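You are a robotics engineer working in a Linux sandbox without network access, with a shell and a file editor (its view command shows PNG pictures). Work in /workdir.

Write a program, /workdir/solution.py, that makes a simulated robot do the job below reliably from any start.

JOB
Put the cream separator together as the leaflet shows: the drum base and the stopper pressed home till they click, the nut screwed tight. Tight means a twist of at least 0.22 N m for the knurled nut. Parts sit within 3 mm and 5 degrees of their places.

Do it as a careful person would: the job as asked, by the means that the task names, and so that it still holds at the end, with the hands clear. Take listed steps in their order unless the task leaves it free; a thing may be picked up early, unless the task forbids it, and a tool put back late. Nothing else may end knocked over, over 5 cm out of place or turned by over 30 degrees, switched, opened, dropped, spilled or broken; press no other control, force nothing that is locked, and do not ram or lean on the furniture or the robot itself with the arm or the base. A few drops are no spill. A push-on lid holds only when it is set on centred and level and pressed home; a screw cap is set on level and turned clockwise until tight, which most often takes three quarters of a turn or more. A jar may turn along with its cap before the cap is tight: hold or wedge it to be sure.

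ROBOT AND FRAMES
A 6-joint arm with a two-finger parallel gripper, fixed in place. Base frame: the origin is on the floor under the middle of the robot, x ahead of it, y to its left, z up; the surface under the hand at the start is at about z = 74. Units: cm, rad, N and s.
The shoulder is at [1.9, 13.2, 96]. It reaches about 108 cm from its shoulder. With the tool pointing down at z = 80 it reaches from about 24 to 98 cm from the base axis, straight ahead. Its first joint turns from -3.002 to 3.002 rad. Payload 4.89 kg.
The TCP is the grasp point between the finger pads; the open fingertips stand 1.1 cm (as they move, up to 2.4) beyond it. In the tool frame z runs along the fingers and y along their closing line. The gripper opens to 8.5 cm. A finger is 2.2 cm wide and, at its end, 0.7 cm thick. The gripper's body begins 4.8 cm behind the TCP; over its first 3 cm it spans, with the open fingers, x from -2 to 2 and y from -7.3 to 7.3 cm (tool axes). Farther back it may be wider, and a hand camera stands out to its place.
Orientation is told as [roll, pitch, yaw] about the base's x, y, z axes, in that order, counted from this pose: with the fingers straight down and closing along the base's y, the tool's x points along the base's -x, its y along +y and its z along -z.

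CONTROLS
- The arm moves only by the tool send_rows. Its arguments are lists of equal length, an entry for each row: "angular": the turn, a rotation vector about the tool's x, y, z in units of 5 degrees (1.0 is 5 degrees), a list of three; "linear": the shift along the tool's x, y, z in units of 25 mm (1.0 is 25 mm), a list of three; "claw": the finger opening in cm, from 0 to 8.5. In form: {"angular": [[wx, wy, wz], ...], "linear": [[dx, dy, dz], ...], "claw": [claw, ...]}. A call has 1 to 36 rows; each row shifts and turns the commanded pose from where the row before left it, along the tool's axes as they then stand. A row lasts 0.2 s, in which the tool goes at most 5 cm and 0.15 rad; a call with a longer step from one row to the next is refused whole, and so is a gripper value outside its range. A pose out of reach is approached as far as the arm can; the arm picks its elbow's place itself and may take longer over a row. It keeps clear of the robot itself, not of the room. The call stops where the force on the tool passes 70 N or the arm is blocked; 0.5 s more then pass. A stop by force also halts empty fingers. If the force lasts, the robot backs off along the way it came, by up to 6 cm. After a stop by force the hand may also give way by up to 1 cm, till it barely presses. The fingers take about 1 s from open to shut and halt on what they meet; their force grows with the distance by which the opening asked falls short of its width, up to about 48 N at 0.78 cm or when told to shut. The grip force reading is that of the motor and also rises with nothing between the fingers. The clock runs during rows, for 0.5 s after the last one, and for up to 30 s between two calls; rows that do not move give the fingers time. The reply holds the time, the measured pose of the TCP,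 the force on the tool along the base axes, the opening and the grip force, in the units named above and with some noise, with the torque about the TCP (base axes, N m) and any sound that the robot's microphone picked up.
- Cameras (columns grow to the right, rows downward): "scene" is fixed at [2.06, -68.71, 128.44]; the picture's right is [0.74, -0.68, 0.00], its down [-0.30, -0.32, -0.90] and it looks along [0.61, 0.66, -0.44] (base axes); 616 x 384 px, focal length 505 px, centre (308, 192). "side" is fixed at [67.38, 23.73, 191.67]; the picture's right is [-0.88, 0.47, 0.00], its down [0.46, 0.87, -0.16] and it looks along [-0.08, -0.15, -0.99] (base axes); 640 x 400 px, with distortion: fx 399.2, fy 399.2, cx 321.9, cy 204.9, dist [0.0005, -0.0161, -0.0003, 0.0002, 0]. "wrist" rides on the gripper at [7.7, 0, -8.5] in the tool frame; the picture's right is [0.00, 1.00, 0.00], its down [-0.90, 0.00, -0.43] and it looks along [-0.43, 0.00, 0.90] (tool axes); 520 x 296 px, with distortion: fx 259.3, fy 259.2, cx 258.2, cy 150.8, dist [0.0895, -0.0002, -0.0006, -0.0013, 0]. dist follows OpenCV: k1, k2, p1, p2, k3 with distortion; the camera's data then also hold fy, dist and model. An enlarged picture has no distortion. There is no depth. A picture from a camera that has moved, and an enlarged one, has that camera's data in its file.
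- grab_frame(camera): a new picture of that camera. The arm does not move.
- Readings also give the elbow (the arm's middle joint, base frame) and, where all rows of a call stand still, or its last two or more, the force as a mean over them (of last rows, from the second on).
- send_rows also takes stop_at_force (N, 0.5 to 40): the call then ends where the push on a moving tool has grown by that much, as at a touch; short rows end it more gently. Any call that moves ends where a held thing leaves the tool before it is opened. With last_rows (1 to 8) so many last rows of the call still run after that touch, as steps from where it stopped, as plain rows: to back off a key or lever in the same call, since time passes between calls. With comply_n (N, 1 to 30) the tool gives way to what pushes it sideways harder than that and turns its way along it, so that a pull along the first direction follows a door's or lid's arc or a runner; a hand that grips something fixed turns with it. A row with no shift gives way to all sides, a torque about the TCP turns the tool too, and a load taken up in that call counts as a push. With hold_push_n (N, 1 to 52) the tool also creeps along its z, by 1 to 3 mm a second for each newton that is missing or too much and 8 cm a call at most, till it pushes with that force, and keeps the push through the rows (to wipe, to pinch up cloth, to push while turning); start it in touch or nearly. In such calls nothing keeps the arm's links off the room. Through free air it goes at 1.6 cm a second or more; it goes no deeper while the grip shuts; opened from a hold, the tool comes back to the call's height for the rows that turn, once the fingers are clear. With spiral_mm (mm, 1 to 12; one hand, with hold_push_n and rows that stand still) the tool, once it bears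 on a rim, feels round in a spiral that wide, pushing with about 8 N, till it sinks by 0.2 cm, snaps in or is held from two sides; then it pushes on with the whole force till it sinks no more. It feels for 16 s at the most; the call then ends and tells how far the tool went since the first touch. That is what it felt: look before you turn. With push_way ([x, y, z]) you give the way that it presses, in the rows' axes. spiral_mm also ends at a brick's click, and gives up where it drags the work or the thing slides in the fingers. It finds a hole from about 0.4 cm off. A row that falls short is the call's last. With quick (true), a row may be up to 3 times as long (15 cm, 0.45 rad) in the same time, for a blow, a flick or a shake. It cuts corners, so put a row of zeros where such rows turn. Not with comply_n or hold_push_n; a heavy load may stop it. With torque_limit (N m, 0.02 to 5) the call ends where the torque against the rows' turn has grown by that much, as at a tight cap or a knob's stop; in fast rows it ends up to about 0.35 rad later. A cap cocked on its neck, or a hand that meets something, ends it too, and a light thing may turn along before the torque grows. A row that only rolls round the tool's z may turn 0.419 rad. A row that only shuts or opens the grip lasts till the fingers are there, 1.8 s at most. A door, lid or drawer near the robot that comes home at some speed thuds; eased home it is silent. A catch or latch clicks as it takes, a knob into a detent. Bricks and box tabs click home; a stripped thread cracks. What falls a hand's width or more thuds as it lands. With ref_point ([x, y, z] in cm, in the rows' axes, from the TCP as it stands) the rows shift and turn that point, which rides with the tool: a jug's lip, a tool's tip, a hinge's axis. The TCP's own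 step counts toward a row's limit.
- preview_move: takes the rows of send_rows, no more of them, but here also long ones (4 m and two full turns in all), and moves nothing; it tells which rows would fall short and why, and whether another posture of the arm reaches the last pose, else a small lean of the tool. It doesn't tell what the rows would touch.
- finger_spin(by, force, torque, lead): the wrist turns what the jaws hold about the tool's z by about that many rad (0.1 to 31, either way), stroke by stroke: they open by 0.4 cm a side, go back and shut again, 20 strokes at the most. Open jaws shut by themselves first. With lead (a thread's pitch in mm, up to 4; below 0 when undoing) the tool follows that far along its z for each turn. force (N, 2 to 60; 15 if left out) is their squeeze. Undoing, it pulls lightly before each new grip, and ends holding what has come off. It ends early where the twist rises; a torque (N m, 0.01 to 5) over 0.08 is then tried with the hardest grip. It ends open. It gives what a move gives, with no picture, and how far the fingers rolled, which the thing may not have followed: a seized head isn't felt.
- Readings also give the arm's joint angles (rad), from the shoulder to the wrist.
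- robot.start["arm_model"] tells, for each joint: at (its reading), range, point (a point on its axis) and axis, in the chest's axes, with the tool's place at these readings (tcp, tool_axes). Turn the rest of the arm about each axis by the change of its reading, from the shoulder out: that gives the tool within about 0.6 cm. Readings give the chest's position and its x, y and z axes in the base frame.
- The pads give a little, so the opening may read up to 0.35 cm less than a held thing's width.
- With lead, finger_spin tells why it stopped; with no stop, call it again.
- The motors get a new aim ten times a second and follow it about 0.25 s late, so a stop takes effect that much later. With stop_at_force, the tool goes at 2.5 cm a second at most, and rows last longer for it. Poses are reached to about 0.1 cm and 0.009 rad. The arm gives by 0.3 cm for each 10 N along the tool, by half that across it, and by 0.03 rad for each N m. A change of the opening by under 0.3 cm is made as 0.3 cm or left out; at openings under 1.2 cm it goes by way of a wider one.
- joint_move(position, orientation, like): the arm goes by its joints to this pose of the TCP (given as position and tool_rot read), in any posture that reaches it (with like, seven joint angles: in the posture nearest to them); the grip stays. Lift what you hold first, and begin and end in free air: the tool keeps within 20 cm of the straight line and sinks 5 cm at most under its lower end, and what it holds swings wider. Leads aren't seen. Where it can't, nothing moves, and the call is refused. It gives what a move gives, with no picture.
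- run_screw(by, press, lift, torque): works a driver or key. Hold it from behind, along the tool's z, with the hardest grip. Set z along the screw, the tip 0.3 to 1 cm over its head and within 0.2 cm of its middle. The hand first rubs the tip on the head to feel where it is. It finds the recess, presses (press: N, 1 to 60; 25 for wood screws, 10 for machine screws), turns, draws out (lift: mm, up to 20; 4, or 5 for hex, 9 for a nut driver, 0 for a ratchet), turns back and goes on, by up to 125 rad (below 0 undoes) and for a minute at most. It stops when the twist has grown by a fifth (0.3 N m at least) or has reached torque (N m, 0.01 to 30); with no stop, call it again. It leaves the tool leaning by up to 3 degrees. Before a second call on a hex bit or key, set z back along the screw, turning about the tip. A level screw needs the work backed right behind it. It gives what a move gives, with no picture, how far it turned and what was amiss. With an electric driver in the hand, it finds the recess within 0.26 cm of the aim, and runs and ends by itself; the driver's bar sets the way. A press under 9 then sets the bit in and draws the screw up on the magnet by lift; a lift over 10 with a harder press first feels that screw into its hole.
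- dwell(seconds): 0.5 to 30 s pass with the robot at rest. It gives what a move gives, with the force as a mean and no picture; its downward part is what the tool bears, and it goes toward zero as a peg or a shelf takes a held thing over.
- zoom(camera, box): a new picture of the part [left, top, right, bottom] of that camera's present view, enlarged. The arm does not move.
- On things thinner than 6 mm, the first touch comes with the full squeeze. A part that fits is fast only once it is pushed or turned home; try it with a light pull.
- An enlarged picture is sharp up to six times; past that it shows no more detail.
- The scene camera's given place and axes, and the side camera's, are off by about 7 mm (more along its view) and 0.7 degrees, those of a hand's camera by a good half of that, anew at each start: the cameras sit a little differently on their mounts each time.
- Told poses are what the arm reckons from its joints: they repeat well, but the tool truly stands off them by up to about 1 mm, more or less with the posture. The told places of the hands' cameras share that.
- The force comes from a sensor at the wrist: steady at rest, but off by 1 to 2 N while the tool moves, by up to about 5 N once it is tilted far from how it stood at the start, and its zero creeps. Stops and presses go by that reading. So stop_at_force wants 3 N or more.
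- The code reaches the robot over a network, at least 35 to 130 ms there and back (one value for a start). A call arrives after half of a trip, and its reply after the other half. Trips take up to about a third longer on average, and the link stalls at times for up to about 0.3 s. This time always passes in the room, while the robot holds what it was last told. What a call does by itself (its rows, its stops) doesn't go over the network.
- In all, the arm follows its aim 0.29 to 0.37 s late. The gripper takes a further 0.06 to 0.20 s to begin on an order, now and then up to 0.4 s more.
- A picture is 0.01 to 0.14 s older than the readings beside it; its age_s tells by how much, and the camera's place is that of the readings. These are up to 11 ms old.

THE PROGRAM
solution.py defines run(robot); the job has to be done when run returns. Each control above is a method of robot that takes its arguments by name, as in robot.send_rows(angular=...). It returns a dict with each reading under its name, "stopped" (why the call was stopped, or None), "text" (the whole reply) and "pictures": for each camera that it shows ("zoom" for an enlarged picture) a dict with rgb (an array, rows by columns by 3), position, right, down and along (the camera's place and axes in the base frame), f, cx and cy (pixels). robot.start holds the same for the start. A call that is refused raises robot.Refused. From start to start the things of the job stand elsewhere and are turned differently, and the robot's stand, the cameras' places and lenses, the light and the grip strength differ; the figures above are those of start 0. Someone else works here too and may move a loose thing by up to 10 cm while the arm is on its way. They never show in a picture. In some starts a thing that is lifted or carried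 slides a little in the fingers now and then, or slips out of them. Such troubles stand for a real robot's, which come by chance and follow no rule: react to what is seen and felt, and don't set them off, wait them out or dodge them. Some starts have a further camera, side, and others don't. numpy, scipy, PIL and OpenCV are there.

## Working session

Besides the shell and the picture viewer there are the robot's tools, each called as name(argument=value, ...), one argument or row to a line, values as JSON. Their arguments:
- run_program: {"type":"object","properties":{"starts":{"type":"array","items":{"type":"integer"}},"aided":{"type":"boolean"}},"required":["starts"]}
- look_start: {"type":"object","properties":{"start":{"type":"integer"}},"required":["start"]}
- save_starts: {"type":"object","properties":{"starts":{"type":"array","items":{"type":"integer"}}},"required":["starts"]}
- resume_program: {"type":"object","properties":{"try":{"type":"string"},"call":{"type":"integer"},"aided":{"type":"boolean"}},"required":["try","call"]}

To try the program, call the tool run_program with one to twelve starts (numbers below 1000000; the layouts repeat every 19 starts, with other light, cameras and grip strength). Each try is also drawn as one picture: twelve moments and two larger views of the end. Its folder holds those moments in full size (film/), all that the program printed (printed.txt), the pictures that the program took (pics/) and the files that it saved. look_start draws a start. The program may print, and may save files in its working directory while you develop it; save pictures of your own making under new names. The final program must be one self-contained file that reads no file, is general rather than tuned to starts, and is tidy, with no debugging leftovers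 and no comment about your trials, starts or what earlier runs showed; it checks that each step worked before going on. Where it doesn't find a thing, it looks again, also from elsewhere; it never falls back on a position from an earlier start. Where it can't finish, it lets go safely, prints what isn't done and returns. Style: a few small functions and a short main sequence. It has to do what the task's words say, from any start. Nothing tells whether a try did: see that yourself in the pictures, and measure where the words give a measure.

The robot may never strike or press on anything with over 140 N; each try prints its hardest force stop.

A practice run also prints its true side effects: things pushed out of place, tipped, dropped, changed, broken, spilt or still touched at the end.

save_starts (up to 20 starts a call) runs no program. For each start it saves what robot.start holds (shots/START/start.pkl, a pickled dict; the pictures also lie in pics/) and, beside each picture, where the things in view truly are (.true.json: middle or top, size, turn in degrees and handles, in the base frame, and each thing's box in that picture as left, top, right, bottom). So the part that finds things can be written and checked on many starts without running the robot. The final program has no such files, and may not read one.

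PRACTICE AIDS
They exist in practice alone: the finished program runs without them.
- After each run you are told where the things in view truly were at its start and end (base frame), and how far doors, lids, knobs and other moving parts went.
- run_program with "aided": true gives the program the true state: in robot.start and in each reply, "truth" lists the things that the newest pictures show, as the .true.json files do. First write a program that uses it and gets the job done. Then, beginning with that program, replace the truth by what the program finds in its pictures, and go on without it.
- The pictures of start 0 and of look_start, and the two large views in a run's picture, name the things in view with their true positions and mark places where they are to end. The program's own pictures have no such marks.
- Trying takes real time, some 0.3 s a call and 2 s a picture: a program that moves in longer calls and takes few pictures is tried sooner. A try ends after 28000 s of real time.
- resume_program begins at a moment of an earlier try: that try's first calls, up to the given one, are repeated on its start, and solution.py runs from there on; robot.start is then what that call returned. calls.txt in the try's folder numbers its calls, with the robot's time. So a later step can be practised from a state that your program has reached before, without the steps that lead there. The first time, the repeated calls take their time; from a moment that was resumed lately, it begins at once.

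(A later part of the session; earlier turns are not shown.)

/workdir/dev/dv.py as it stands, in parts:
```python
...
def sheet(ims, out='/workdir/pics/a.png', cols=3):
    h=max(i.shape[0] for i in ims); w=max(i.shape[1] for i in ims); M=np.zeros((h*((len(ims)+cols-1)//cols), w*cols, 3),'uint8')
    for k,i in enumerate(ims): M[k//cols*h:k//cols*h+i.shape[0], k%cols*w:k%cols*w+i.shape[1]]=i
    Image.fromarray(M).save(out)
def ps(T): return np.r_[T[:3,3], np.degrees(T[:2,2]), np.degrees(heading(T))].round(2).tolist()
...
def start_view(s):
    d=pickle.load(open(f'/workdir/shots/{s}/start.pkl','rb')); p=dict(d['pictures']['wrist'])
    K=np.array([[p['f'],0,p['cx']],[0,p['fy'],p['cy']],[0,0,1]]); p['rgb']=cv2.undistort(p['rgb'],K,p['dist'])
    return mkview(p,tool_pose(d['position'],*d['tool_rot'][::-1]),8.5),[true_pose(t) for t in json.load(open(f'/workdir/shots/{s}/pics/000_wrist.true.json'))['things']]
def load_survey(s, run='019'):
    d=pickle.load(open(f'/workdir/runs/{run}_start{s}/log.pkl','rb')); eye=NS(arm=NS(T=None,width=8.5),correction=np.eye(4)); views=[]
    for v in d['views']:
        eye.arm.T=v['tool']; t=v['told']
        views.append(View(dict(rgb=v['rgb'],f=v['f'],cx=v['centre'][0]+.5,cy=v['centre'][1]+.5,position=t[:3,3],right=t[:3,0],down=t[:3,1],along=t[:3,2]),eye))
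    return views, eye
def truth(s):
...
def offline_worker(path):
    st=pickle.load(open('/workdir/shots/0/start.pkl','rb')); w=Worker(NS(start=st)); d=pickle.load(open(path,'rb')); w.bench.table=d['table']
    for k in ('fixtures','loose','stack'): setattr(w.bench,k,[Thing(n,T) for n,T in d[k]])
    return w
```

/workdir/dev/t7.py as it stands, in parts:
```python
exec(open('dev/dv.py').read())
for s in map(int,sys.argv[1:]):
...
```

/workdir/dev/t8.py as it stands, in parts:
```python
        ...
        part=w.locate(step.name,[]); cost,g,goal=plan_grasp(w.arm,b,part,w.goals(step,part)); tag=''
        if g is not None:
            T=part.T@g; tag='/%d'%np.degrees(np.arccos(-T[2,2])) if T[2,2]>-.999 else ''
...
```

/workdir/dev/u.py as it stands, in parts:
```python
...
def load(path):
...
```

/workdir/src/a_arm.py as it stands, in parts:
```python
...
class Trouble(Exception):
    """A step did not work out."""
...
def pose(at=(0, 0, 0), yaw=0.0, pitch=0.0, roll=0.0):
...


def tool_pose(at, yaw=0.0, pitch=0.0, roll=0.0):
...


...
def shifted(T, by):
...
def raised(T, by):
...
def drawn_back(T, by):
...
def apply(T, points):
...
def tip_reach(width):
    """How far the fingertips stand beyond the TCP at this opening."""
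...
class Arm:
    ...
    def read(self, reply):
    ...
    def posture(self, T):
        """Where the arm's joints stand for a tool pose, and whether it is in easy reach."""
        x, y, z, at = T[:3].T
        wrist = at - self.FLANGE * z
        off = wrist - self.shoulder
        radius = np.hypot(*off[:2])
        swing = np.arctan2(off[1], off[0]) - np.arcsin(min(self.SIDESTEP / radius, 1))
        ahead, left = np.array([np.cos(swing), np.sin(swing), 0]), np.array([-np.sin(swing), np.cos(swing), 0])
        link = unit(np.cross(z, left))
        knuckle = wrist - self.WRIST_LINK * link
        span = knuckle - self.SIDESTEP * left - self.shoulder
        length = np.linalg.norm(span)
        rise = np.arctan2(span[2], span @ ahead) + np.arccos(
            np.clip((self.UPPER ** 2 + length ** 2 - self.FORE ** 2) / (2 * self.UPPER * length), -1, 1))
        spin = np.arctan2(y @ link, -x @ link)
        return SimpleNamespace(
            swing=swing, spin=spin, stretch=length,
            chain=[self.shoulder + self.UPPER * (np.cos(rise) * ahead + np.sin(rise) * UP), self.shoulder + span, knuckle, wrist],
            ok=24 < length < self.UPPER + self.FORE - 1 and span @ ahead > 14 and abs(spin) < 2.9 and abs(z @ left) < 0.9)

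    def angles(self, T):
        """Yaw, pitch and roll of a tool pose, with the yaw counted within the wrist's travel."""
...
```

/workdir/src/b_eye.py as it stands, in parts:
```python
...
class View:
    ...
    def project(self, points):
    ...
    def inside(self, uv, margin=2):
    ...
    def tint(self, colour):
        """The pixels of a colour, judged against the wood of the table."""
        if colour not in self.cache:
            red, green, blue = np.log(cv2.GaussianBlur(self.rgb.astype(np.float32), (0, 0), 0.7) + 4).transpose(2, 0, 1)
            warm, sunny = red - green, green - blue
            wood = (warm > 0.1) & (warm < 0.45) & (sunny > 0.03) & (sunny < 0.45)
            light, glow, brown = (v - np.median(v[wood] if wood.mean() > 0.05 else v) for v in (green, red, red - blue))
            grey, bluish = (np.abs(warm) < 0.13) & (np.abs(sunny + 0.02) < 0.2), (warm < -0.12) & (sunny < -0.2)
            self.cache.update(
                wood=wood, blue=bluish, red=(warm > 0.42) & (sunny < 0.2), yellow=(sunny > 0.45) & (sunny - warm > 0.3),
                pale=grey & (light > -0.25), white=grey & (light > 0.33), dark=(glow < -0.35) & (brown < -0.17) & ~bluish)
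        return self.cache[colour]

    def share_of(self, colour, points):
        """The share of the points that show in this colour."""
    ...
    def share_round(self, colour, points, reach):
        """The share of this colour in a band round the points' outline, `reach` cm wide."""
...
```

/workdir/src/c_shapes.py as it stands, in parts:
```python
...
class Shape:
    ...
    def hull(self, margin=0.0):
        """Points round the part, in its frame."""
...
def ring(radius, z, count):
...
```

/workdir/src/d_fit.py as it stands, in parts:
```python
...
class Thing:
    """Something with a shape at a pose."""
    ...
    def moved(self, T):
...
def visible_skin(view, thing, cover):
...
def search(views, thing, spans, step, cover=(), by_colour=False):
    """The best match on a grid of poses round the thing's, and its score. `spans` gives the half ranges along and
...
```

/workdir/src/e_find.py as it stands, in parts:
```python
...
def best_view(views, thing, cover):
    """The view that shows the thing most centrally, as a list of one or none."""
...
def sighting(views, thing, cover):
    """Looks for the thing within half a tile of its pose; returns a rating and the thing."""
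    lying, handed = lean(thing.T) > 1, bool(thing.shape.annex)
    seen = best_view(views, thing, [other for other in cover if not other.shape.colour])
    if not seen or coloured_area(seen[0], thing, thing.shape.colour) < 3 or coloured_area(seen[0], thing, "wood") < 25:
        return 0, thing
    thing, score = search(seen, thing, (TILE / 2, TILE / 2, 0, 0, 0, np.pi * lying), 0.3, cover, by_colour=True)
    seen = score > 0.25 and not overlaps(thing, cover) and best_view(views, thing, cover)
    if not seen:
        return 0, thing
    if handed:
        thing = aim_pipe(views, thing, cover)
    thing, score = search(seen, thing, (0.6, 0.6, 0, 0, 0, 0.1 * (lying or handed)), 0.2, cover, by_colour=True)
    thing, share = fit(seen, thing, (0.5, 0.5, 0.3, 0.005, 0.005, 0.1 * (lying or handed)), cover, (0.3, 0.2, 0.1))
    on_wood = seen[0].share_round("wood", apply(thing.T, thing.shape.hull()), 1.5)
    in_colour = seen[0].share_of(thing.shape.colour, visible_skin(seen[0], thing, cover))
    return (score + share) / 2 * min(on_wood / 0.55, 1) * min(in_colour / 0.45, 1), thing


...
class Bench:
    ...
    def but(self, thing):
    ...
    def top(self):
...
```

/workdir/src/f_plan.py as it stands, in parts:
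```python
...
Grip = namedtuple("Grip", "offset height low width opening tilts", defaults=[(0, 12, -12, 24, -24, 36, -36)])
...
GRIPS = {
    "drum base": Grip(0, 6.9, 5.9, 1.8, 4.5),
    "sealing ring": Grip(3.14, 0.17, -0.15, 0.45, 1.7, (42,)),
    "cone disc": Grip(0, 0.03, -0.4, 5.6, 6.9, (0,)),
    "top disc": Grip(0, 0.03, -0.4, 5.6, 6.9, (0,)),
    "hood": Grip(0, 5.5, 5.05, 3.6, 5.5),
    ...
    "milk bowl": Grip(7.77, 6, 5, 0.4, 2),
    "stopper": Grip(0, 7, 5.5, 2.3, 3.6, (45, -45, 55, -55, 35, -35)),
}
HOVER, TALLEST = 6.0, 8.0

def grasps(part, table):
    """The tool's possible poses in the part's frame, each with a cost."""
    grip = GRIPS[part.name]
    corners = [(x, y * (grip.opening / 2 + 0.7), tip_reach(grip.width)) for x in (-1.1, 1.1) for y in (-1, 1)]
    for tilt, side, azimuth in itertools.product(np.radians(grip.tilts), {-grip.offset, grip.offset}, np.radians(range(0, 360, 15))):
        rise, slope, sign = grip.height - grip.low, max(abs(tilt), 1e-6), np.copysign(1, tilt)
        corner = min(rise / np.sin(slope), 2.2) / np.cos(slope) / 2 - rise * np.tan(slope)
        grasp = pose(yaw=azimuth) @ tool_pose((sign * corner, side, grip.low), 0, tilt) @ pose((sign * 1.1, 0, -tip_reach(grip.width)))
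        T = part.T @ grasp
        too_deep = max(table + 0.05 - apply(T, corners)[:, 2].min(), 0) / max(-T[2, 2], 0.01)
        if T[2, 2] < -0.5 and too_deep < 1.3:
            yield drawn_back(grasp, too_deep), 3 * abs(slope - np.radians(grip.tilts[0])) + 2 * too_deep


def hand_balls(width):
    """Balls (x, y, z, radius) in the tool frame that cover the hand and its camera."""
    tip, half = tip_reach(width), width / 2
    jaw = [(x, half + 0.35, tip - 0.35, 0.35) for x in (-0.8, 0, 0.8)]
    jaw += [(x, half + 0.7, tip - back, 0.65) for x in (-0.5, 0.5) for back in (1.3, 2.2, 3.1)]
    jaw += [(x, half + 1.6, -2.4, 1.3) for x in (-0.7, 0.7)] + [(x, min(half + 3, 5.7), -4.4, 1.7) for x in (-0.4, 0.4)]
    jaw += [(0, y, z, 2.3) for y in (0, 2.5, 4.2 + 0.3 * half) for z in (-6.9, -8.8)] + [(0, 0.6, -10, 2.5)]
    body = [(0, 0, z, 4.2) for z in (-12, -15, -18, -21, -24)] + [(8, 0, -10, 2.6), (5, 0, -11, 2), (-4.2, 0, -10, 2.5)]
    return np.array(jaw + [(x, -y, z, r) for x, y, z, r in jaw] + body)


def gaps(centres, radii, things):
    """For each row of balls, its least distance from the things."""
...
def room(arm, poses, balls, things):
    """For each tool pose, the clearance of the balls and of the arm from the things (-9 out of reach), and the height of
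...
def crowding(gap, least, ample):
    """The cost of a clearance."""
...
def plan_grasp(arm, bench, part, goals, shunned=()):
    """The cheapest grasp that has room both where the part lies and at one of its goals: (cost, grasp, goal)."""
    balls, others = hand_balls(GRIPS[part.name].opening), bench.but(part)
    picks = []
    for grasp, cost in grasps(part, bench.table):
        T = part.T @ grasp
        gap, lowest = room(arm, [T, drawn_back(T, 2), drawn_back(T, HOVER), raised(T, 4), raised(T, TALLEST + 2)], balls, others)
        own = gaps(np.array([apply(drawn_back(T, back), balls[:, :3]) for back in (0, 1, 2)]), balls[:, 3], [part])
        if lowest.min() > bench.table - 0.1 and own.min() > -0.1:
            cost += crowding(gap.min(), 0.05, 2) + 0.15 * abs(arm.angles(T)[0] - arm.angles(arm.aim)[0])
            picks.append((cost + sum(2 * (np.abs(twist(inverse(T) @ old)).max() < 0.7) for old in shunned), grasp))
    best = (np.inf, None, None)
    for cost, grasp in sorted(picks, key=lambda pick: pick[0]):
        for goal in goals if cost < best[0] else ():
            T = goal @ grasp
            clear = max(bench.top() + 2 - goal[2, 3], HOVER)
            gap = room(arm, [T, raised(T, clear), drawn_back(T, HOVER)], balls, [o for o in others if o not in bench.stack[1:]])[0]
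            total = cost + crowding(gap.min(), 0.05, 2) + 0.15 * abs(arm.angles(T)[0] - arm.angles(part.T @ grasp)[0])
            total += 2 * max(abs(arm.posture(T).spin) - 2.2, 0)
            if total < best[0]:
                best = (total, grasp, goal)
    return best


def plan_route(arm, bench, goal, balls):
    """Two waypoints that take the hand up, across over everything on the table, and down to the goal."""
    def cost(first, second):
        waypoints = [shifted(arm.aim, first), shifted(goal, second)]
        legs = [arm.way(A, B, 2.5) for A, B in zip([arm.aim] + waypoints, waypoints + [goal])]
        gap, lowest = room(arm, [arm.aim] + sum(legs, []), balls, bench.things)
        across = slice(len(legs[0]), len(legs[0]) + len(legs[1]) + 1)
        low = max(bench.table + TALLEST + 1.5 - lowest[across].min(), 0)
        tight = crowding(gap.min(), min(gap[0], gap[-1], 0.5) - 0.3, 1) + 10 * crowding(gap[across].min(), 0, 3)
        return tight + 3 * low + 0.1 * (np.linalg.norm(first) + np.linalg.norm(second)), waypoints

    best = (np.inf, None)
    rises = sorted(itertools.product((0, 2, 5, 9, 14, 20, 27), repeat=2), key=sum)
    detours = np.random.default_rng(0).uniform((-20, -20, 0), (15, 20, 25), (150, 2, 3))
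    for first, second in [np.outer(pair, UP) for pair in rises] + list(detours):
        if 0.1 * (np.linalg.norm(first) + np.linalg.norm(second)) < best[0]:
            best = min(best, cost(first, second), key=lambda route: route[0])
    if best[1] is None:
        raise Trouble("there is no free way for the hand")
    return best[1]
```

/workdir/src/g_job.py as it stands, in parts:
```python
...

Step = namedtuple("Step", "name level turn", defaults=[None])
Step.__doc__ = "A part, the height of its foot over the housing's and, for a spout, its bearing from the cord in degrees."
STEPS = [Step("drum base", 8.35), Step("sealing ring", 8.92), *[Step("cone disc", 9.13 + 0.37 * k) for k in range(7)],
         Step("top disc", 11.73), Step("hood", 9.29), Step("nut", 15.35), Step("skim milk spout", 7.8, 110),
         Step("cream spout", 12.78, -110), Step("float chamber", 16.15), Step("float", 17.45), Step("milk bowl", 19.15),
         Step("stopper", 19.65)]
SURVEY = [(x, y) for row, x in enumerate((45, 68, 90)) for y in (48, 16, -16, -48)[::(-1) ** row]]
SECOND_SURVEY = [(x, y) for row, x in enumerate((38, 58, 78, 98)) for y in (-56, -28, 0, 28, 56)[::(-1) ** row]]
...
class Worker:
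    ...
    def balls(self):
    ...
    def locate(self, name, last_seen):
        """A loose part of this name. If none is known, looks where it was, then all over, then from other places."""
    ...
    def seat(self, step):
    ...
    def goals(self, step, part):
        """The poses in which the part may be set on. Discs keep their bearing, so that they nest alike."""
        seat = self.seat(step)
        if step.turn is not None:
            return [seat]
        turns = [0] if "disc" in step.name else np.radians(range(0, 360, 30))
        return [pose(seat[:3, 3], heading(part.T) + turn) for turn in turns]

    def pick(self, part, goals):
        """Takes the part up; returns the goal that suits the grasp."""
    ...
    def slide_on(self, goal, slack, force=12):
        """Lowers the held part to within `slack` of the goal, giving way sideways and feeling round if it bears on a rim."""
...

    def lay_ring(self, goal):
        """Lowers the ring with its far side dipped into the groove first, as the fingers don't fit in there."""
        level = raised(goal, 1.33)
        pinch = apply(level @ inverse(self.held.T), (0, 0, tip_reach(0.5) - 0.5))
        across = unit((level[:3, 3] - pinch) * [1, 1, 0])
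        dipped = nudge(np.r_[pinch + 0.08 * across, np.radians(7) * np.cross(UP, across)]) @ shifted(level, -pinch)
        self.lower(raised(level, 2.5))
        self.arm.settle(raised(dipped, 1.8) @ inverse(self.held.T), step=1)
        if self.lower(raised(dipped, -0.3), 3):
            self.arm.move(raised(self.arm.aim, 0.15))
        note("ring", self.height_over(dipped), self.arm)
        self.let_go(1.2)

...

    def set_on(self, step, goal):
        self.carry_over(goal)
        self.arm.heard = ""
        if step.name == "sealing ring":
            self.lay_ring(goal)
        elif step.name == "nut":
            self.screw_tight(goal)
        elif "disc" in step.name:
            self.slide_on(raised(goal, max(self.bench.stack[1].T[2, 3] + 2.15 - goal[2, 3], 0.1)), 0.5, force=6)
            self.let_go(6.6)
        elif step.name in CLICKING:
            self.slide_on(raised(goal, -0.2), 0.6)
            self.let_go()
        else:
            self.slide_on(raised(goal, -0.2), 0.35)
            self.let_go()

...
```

```bash
cd /workdir; cat > /tmp/v.py <<'E'
exec(open('dev/dv.py').read())
from collections import Counter
for s in (2,12):
    w=offline_worker(f'dev/bench/{s}.pkl'); print(s,Counter(x.name for x in STEPS)-Counter(t.name for t in w.bench.loose))
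w=offline_worker('dev/bench/0.pkl'); b=w.bench; arm=w.arm
for name in ('nut','stopper'):
    part=w.locate(name,[]); balls=hand_balls(GRIPS[name].opening); print(name,ps(part.T))
    for g,c in list(grasps(part,74))[:8]:
        T=part.T@g; gap,low=room(arm,[T,drawn_back(T,2),drawn_back(T,6),raised(T,4),raised(T,10)],balls,b.but(part))
        own=gaps(np.array([apply(drawn_back(T, back), balls[:, :3]) for back in (0, 1, 2)]), balls[:, 3], [part])
        print(ps(T),round(c,2),gap.round(1),low.round(2),own.round(2))
E
python3 /tmp/v.py
```

```text
2 Counter({'cone disc': 2})
12 Counter({'cone disc': 1})
nut [39.99, 9.99, 74.0, -0.0, 0.0, 0.0]
[39.99, 9.99, 76.58, 0.0, -0.0, -180.0] 0.0 [-9. -9.  3.  3.  3.] [74.52 76.52 80.52 78.52 84.52] [0.98 1.1  1.74]
[39.99, 9.99, 76.58, 0.0, -0.0, -165.0] 0.0 [-9. -9.  3.  3.  3.] [74.52 76.52 80.52 78.52 84.52] [0.98 1.1  1.74]
[39.99, 9.99, 76.58, 0.0, -0.0, -150.0] 0.0 [-9. -9.  3.  3.  3.] [74.52 76.52 80.52 78.52 84.52] [0.98 1.1  1.74]
[39.99, 9.99, 76.58, 0.0, -0.0, -135.0] 0.0 [-9. -9.  3.  3.  3.] [74.52 76.52 80.52 78.52 84.52] [0.98 1.1  1.74]
[39.99, 9.99, 76.58, 0.0, -0.0, -120.0] 0.0 [-9.  -9.   3.   2.9  3. ] [74.52 76.52 80.52 78.52 84.52] [0.98 1.1  1.74]
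[39.99, 9.99, 76.58, 0.0, -0.0, -105.0] 0.0 [-9.  -9.   3.   2.8  3. ] [74.52 76.52 80.52 78.52 84.52] [0.98 1.1  1.74]
[39.99, 9.99, 76.58, 0.0, -0.0, -90.0] 0.0 [-9. -9.  3.  3.  3.] [74.52 76.52 80.52 78.52 84.52] [0.98 1.1  1.74]
[39.99, 9.99, 76.58, 0.0, -0.0, -75.0] 0.0 [-9. -9.  3.  3.  3.] [74.52 76.52 80.52 78.52 84.52] [0.98 1.1  1.74]
stopper [67.13, 43.8, 74.47, 19.55, 53.58, 69.96]
[69.96, 51.54, 76.61, -12.49, -34.24, 69.96] 1.18 [-9. -9. -9. -9. -9.] [74.24 75.79 78.87 78.24 84.24] [0.65 0.71 1.13]
[69.96, 51.54, 76.61, -12.49, -34.24, -110.04] 1.18 [-9. -9. -9. -9. -9.] [74.24 75.79 78.87 78.24 84.24] [0.65 0.71 1.13]
[69.9, 51.38, 76.69, -9.67, -26.51, 69.96] 2.09 [-9. -9. -9. -9. -9.] [74.25 75.99 79.47 78.25 84.25] [0.65 0.72 1.15]
[69.9, 51.38, 76.69, -9.67, -26.51, -110.04] 2.09 [-9. -9. -9. -9. -9.] [74.25 75.99 79.47 78.25 84.25] [0.65 0.72 1.15]
[70.05, 51.8, 76.46, -14.93, -40.93, 69.96] 1.87 [-9. -9. -9. -9. -9.] [74.23 75.52 78.12 78.23 84.23] [0.65 0.71 1.11]
[70.05, 51.8, 76.46, -14.93, -40.93, -110.04] 1.87 [-9. -9. -9. -9. -9.] [74.23 75.52 78.12 78.23 84.23] [0.65 0.71 1.11]
```

```bash
cd /workdir; cat > /tmp/v.py <<'E'
exec(open('dev/dv.py').read())
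for s in (0,1,2,4,12):
    v,_=load_survey(s); known=[Thing(n,T) for n,T in pickle.load(open(f'/tmp/known{s}.pkl','rb'))]; out=[]
    for t in known[1:]:
        c=[k for k in known if k is not t]; b=best_view(v,t,c)
        sc=search(b,t,(.6,.6,0,0,0,0),.2,c,by_colour=True)[1]; sc0=search(b,t.moved(shifted(t.T,(.15,.15,0))),(.6,.6,0,0,0,0),.3,c,by_colour=True)[1]
        out.append('%s %.2f %.2f c%.2f w%.2f'%(t.name[:4],sc0,sc,b[0].share_of(t.shape.colour,visible_skin(b[0],t,c)),b[0].share_round('wood',apply(t.T,t.shape.hull()),1.5)))
    print(s,' | '.join(out))
E
python3 /tmp/v.py
```

```text
0 hous 0.76 0.82 c0.89 w0.86 | milk 0.70 0.77 c0.65 w0.91 | floa 0.77 0.78 c0.66 w0.92 | skim 0.70 0.76 c0.85 w0.94 | crea 0.75 0.84 c0.96 w0.96 | hood 0.77 0.84 c0.77 w0.99 | drum 0.88 0.94 c1.00 w0.82 | floa 0.74 0.91 c1.00 w0.94 | nut 0.77 0.97 c1.00 w0.94 | top  0.73 0.87 c0.88 w0.99 | cone 0.58 0.71 c0.60 w1.00 | cone 0.56 0.67 c0.50 w1.00 | cone 0.59 0.69 c0.59 w1.00 | cone 0.51 0.56 c0.42 w1.00 | cone 0.53 0.60 c0.44 w1.00 | cone 0.54 0.61 c0.46 w1.00 | cone 0.55 0.64 c0.55 w1.00 | seal 0.63 0.81 c0.94 w0.99 | stop 0.67 0.71 c0.97 w0.99
1 hous 0.77 0.84 c0.99 w0.73 | milk 0.75 0.88 c0.85 w0.82 | floa 0.85 0.94 c0.98 w0.91 | skim 0.56 0.60 c0.77 w0.73 | crea 0.70 0.78 c0.99 w0.95 | hood 0.62 0.81 c0.81 w0.96 | drum 0.83 0.88 c1.00 w0.84 | floa 0.71 0.91 c1.00 w0.92 | nut 0.78 0.94 c1.00 w0.92 | top  0.68 0.86 c0.93 w0.95 | cone 0.70 0.83 c0.86 w1.00 | cone 0.66 0.76 c0.77 w1.00 | cone 0.68 0.77 c0.76 w1.00 | cone 0.61 0.71 c0.64 w1.00 | cone 0.66 0.75 c0.72 w1.00 | cone 0.59 0.67 c0.68 w0.98 | cone 0.65 0.73 c0.85 w1.00 | seal 0.57 0.68 c0.87 w0.88 | stop 0.59 0.62 c0.86 w0.97
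2 hous 0.77 0.80 c0.88 w0.86 | milk 0.76 0.84 c0.78 w0.91 | floa 0.78 0.82 c0.76 w0.92 | skim 0.68 0.73 c0.83 w0.85 | crea 0.70 0.82 c0.94 w0.98 | hood 0.59 0.72 c0.64 w1.00 | drum 0.85 0.92 c1.00 w0.90 | floa 0.73 0.86 c0.97 w0.94 | nut 0.83 0.87 c0.94 w0.93 | top  0.74 0.88 c0.88 w0.98 | cone 0.48 0.56 c0.32 w1.00 | cone 0.51 0.60 c0.40 w1.00 | cone 0.51 0.62 c0.45 w1.00 | cone 0.47 0.54 c0.28 w1.00 | cone 0.49 0.56 c0.37 w1.00 | cone 0.45 0.52 c0.24 w1.00 | cone 0.44 0.49 c0.28 w1.00 | seal 0.56 0.72 c0.71 w1.00 | stop 0.70 0.80 c0.96 w1.00
4 hous 0.73 0.81 c0.91 w0.70 | milk 0.67 0.82 c0.74 w0.92 | floa 0.73 0.80 c0.73 w0.95 | skim 0.62 0.65 c0.67 w0.74 | crea 0.68 0.78 c0.96 w0.97 | hood 0.62 0.75 c0.69 w0.99 | drum 0.79 0.84 c0.93 w0.93 | floa 0.71 0.83 c1.00 w0.95 | nut 0.80 0.94 c1.00 w0.94 | top  0.70 0.91 c0.95 w0.97 | cone 0.56 0.66 c0.58 w1.00 | cone 0.48 0.59 c0.38 w1.00 | cone 0.56 0.66 c0.64 w1.00 | cone 0.52 0.59 c0.47 w1.00 | cone 0.49 0.60 c0.43 w1.00 | cone 0.43 0.52 c0.33 w1.00 | cone 0.51 0.58 c0.51 w1.00 | seal 0.51 0.56 c0.54 w1.00 | stop 0.61 0.63 c0.99 w1.00
12 hous 0.79 0.87 c0.96 w0.85 | milk 0.74 0.80 c0.69 w0.91 | floa 0.74 0.78 c0.68 w0.95 | skim 0.56 0.57 c0.54 w0.60 | crea 0.68 0.79 c0.95 w0.97 | hood 0.61 0.69 c0.61 w0.99 | drum 0.84 0.87 c0.95 w0.94 | floa 0.75 0.89 c1.00 w0.93 | nut 0.71 0.88 c0.94 w0.94 | top  0.69 0.92 c0.93 w0.97 | cone 0.57 0.63 c0.53 w1.00 | cone 0.53 0.63 c0.50 w1.00 | cone 0.57 0.68 c0.59 w1.00 | cone 0.53 0.63 c0.56 w1.00 | cone 0.45 0.51 c0.26 w1.00 | cone 0.48 0.56 c0.39 w1.00 | cone 0.47 0.54 c0.35 w1.00 | seal 0.57 0.61 c0.61 w1.00 | stop 0.63 0.80 c0.92 w1.00
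```

```bash
cd /workdir; cat > /tmp/v.py <<'E'
exec(open('dev/dv.py').read())
R=[]
for s in range(39):
    v,tr=start_view(s)
    red, green, blue = np.log(cv2.GaussianBlur(v.rgb.astype(np.float32), (0, 0), 0.7) + 4).transpose(2, 0, 1)
    warm, sunny = red - green, green - blue
    wood = (warm > 0.1) & (warm < 0.45) & (sunny > 0.03) & (sunny < 0.45)
    p=np.concatenate([apply(T,ring(1.2,2,20)[0]) for n,T in tr if n=='cone disc'] or [np.zeros((0,3))]); uv=v.project(p); u,w=np.round(uv[v.inside(uv)]).astype(int).T
    R.append((s,wood.mean(),np.median(warm[wood]),np.median(sunny[wood]),np.exp(np.median(green[wood])),np.median(warm[w,u]),np.median(sunny[w,u])))
R=np.array(R); np.set_printoptions(suppress=True,linewidth=200); print(np.nanmin(R,0).round(2),np.nanmedian(R,0).round(2),np.nanmax(R,0).round(2),sep='\n')
E
python3 /tmp/v.py 2>/dev/null
```

```text
[ 0.    0.31  0.14  0.1  71.9  -0.05 -0.07]
[19.    0.54  0.2   0.17 95.96  0.    0.  ]
[ 38.     0.69   0.27   0.24 117.78   0.12   0.09]
```

```bash
cd /workdir; cat > /tmp/v.py <<'E'
exec(open('dev/dv.py').read())
R=[]
for s in range(39):
    v,tr=start_view(s); tr=truth(s)
    red, green, blue = np.log(cv2.GaussianBlur(v.rgb.astype(np.float32), (0, 0), 0.7) + 4).transpose(2, 0, 1)
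    warm, sunny = red - green, green - blue
    def at(p):
        uv=v.project(p); u,w=np.round(uv[v.inside(uv)&(uv[:,1]<170)]).astype(int).T; return np.median(warm[w,u]),np.median(sunny[w,u])
    D=np.array([T[:3,3] for n,T in tr if 'disc' in n]); c=D.mean(0)
    tab=np.array([(c[0]+x,c[1]+y,74) for x in range(-5,25) for y in range(-55,-22)])
    R.append((s,*at(tab),*at(np.concatenate([apply(T,ring(4,-1.2,20)[0]) for n,T in tr if 'disc' in n])),*at(np.concatenate([apply(T,ring(1.2,2,20)[0]) for n,T in tr if n=='cone disc']))))
R=np.array(R); np.set_printoptions(suppress=True,linewidth=200); print(R[:14].round(2)); print(np.nanmin(R,0).round(2),np.nanmedian(R,0).round(2),np.nanmax(R,0).round(2),sep='\n')
E
python3 /tmp/v.py 2>/dev/null
```

```text
[[ 0.    0.16  0.15  0.22  0.32  0.03  0.05]
 [ 1.    0.16  0.11  0.18  0.24  0.   -0.01]
 [ 2.    0.23  0.12  0.    0.     nan   nan]
 [ 3.    0.    0.02  0.16  0.19 -0.03 -0.06]
 [ 4.    0.19  0.14  0.22  0.3   0.03  0.01]
 [ 5.    0.14  0.1   0.19  0.28  0.04  0.05]
 [ 6.    0.17  0.11  0.17  0.2    nan   nan]
 [ 7.    0.15  0.12  0.21  0.29  0.01  0.02]
 [ 8.    0.1   0.06  0.19  0.23 -0.   -0.02]
 [ 9.    0.19  0.09  0.18  0.2    nan   nan]
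 [10.    0.17  0.09  0.2   0.23 -0.01 -0.04]
 [11.    0.11  0.03  0.14  0.17 -0.01 -0.04]
 [12.    0.19  0.12  0.24  0.29  0.05  0.02]
 [13.    0.14  0.1   0.17  0.24   nan   nan]]
[ 0.    0.    0.    0.    0.   -0.05 -0.07]
[19.    0.16  0.1   0.19  0.24  0.    0.  ]
[38.    0.24  0.18  0.27  0.33  0.13  0.1 ]
```

```bash
cd /workdir; cat > /tmp/v.py <<'E'
exec(open('dev/dv.py').read())
R=[]; ims=[]
for s in range(39):
    v,tr=start_view(s); tr=truth(s)
    red, green, blue = np.log(cv2.GaussianBlur(v.rgb.astype(np.float32), (0, 0), 0.7) + 4).transpose(2, 0, 1)
    warm, sunny = red - green, green - blue
    def at(p):
        uv=v.project(p); u,w=np.round(uv[v.inside(uv)]).astype(int).T; return np.median(warm[w,u]),np.median(sunny[w,u])
    P=apply(v.tool,[(x,y*sg,z) for sg in(-1,1) for x in (1.1,) for y in (4.6,4.9,5.2) for z in np.arange(-2.5,0,.2)])
    d=at(np.concatenate([apply(T,ring(1.2,2,20)[0]) for n,T in tr if n=='cone disc']))
    R.append((s,*at(P),*d))
    if s<6:
        im=v.rgb.copy()
        for q in v.project(P): cv2.circle(im,tuple(int(x) for x in q),0,(255,0,0))
        ims.append(im)
R=np.array(R); np.set_printoptions(suppress=True,linewidth=200); print(R[:,1:3].min(0).round(2),R[:,1:3].max(0).round(2)); E=R[:,3:]-R[:,1:3]; print(np.nanmedian(E,0).round(3),np.nanpercentile(np.abs(E),80,axis=0).round(3), np.nanpercentile(np.abs(R[:,3:]),80,axis=0).round(3)); print(R[:,1:3].round(2).T); sheet(ims)
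E
python3 /tmp/v.py 2>/dev/null
```

```text
[-0.07 -0.13] [0.09 0.05]
[0.013 0.034] [0.048 0.067] [0.04  0.047]
[[ 0.   -0.03  0.05  0.09  0.04 -0.02 -0.    0.03  0.08 -0.   -0.01 -0.05  0.02 -0.02  0.03 -0.07 -0.04 -0.04 -0.05  0.04 -0.04  0.02  0.   -0.04 -0.06 -0.02  0.    0.01 -0.01 -0.07  0.07  0.05
   0.04  0.07  0.07  0.02  0.02 -0.02  0.06]
 [ 0.01 -0.07 -0.02  0.01  0.02 -0.03 -0.04  0.03  0.05 -0.07 -0.07 -0.11 -0.01 -0.04 -0.01 -0.13 -0.05 -0.1  -0.09 -0.02 -0.09 -0.02 -0.   -0.06 -0.07 -0.02 -0.   -0.03 -0.01 -0.05  0.04  0.02
   0.05  0.02  0.03  0.03 -0.04 -0.09  0.02]]
```

View /workdir/pics/a.png

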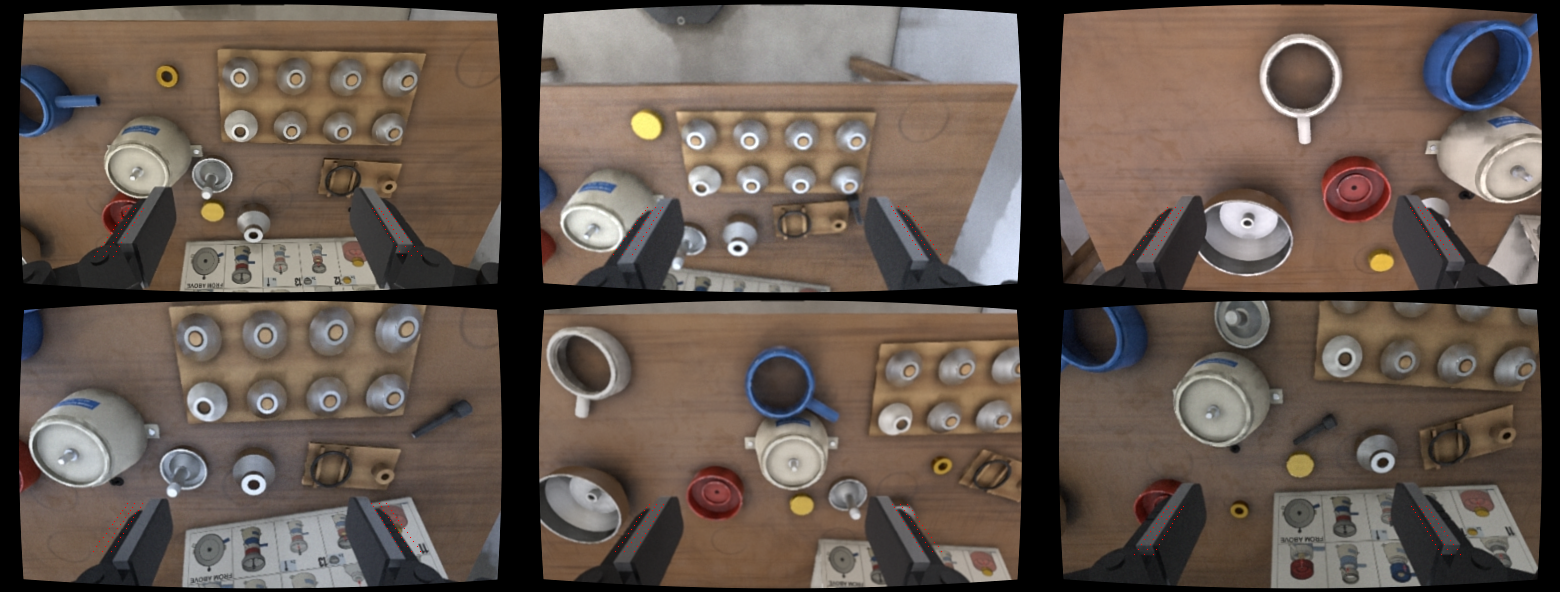

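```bash
cd /workdir; python3 - <<'E'
p='src/b_eye.py'; s=open(p).read()
s=s.replace('''            grey, bluish = (np.abs(warm) < 0.13) & (np.abs(sunny + 0.02) < 0.2), (warm < -0.12) & (sunny < -0.2)
''','''            grey = (warm > -0.13) & (np.abs(sunny) < 0.23) & ((warm < 0.13) | (brown < -0.15))
            bluish = (warm < -0.12) & (sunny < -0.2)
''').replace("wood = (warm > 0.1) & (warm < 0.45) & (sunny > 0.03) & (sunny < 0.45)","wood = (warm > 0.09) & (warm < 0.45) & (sunny > 0.01) & (sunny < 0.45)")
open(p,'w').write(s)
p='src/e_find.py'; s=open(p).read()
s=s.replace("min(in_colour / 0.45, 1)",'min(in_colour / (0.2 if thing.shape.colour == "pale" else 0.45), 1)')
open(p,'w').write(s)
p='src/a_arm.py'; s=open(p).read()
s=s.replace("ok=24 < length","ok=18 < length").replace("span @ ahead > 14","span @ ahead > 12")
open(p,'w').write(s)
p='src/f_plan.py'; s=open(p).read()
s=s.replace('''Grip(0, 7, 5.5, 2.3, 3.6, (45, -45, 55, -55, 35, -35))''','''Grip(0, 6.9, None, 2.3, 3.6, (45, -45, 56, -56, 67, -67, 34, -34, 90, -90, 115, -115))''')
a=s.index('def grasps('); b=s.index('def hand_balls(')
s=s[:a]+'''def pinch(grip, tilt):
    """The tool's pose for a grip at the origin that closes along y. A tilted finger bears with its lower corner."""
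    if grip.low is None:
        return drawn_back(tool_pose((0, 0, grip.height), 0, tilt), tip_reach(grip.width) - 1)
    rise, slope, sign = grip.height - grip.low, max(abs(tilt), 1e-6), np.copysign(1, tilt)
    corner = min(rise / np.sin(slope), 2.2) / np.cos(slope) / 2 - rise * np.tan(slope)
    return tool_pose((sign * corner, 0, grip.low), 0, tilt) @ pose((sign * 1.1, 0, -tip_reach(grip.width)))


def grasps(part, table):
    """The tool's possible poses in the part's frame, each with a cost."""
    grip = GRIPS[part.name]
    corners = [(x, y * (grip.opening / 2 + 0.7), tip_reach(grip.width)) for x in (-1.1, 1.1) for y in (-1, 1)]
    for tilt, side, azimuth in itertools.product(grip.tilts, {-grip.offset, grip.offset}, range(0, 360, 15)):
        grasp = pose(yaw=np.radians(azimuth)) @ shifted(pinch(grip, np.radians(tilt)), (0, side, 0))
        T = part.T @ grasp
        too_deep = max(table + 0.05 - apply(T, corners)[:, 2].min(), 0) / max(-T[2, 2], 0.01)
        if T[2, 2] < -0.5 and too_deep < 0.9:
            yield drawn_back(grasp, too_deep), 0.05 * abs(abs(tilt) - grip.tilts[0]) + too_deep


'''+s[b:]
a=s.index('    best = (np.inf, None, None)'); b=s.index('def plan_route(')
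s=s[:a]+'''    picks.sort(key=lambda pick: pick[0])
    best = (np.inf, picks[0][1] if picks and picks[0][0] < np.inf else None, None)
    for cost, grasp in picks:
        for goal in goals if cost < best[0] else ():
            T = goal @ grasp
            gap = room(arm, [T, raised(T, max(bench.top() + 2 - goal[2, 3], 2)), drawn_back(T, HOVER)], balls, others)[0]
            total = cost + crowding(gap.min(), -0.15, 1) + 0.15 * abs(arm.angles(T)[0] - arm.angles(part.T @ grasp)[0])
            total += 2 * max(abs(arm.posture(T).spin) - 2.2, 0)
            if total < best[0]:
                best = (total, grasp, goal)
    return best


'''+s[b:]
s=s.replace('''    """The cheapest grasp that has room both where the part lies and at one of its goals: (cost, grasp, goal)."""''','''    """The cheapest grasp that has room both where the part lies and at one of its goals, as (cost, grasp, goal).
    The goal is None if the part can only be taken up, and the grasp too if not even that."""''')
open(p,'w').write(s)
p='src/g_job.py'; s=open(p).read()
a=s.index('Step = namedtuple'); b=s.index('SURVEY = [')
s=s[:a]+'''Step = namedtuple("Step", "name level drop turn", defaults=[0, None])
Step.__doc__ = """A part, the height of its foot over the housing's, the height over its seat at which it is let go and, for a spout,
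its bearing from the cord in degrees."""
STEPS = [Step("drum base", 8.35), Step("sealing ring", 8.92, 1.33),
         *[Step("cone disc", 9.13 + 0.375 * k, max(1.4 - 0.375 * k, 0.1)) for k in range(7)], Step("top disc", 11.73, 0.1),
         Step("hood", 9.29), Step("nut", 15.35), Step("skim milk spout", 7.8, turn=110), Step("cream spout", 12.78, turn=-110),
         Step("float chamber", 16.15), Step("float", 17.45), Step("milk bowl", 19.15), Step("stopper", 19.65)]
'''+s[b:]
s=s.replace('''        seat = self.seat(step)
        if step.turn is not None:''','''        seat = raised(self.seat(step), step.drop)
        if step.turn is not None:''')
s=s.replace('''    def lay_ring(self, goal):''','''    def lay_ring(self, level):''').replace('''        level = raised(goal, 1.33)
''','')
s=s.replace("self.slide_on(raised(goal, max(self.bench.stack[1].T[2, 3] + 2.15 - goal[2, 3], 0.1)), 0.5, force=6)","self.slide_on(goal, 0.5, force=6)")
s=s.replace('''    def set_on(self, step, goal):
''','''    def set_on(self, step, goal):
        if goal is None:
            raise Trouble(f"the {step.name} can only be set on from a better place")
''')
open(p,'w').write(s)
E
sed -i 's/if g is not None:/if g is not None and goal is None: tag="/MOVE"\n        elif g is not None:/' dev/t8.py
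(python3 dev/t7.py 2 > /tmp/o1 2>&1 & python3 dev/t7.py 12 > /tmp/o2 2>&1; wait); cat /tmp/o1 /tmp/o2; python3 dev/t8.py 0 1 2 3 4 5 6 8 12 17
```

```text
2 18 ['leaflet', 'peg board', 'rack'] 56
12 18 ['leaflet', 'peg board', 'rack'] 49sed: -e expression #1, char 63: unknown option to 's'
Traceback (most recent call last):
  File "/workdir/dev/t8.py", line 10, in <module>
    over=raised(goal,max(b.top()+1.5-goal[2,3],1.5))@g
                                     ~~~~^^^^^
TypeError: 'NoneType' object is not subscriptable
```

```bash
cd /workdir && ls && ls src dev && wc -l src/*.py && cat build.sh && cat dev/t8.py
```

```text
build.sh
dev
mont.py
pics
runs
shots
solution.py
src
start0
dev:
bench
dv.py
e1.py
e10.py
e2.py
e3.py
e4.py
e5.py
e6.py
e7.py
e8.py
e8a.py
e8b.py
e8c.py
e8d.py
e8e.py
e8f.py
e8g.py
e9.py
hook.py
last.sh
m1.pkl
m1.py
m2.pkl
m2.py
m3.pkl
m3.py
m4.pkl
m4.py
m5.py
m6.py
meas.py
t1.py
t2.py
t3.py
t4.py
t5.py
t6.py
t7.py
t8.py
u.py
x0.py

src:
a_arm.py
b_eye.py
c_shapes.py
d_fit.py
e_find.py
f_plan.py
g_job.py
  188 src/a_arm.py
  158 src/b_eye.py
  134 src/c_shapes.py
  115 src/d_fit.py
  129 src/e_find.py
  126 src/f_plan.py
  351 src/g_job.py
 1201 total
#!/bin/bash
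# dev build: sources + hooks (+ an experiment)
cd /workdir; cat src/*.py dev/hook.py "$@" > solution.py; python3 -c "exec(open('solution.py').read())"
exec(open('dev/dv.py').read())
for s in sys.argv[1:]:
    w=offline_worker(s if '/' in s else f'dev/bench/{s}.pkl'); b=w.bench; out=[]; t0=time.time()
    for step in STEPS:
        part=w.locate(step.name,[]); cost,g,goal=plan_grasp(w.arm,b,part,w.goals(step,part)); tag=''
        if g is not None:
            T=part.T@g; tag='/%d'%np.degrees(np.arccos(-T[2,2])) if T[2,2]>-.999 else ''
            try:
                plan_route(w.arm,b,drawn_back(T,HOVER),hand_balls(GRIPS[step.name].opening)); w.arm.aim=raised(T,4); b.forget(part); w.held=part.moved(inverse(g)); w.arm.width=w.arm.claw=GRIPS[step.name].width
                over=raised(goal,max(b.top()+1.5-goal[2,3],1.5))@g
                plan_route(w.arm,b,over,w.balls()); w.arm.aim=over
            except Trouble as e: tag+=' NOWAY%d'%bool(w.held)
            w.held=None
        b.forget(part); b.stack.append(Thing(step.name,w.seat(step))); w.arm.aim=raised(w.arm.aim,10)
        if cost>1 or tag: out.append('%s %.1f%s'%(step.name.replace('float ch','ch')[:5],cost,tag))
    print(s,'%.0fs'%(time.time()-t0),' | '.join(out))
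```

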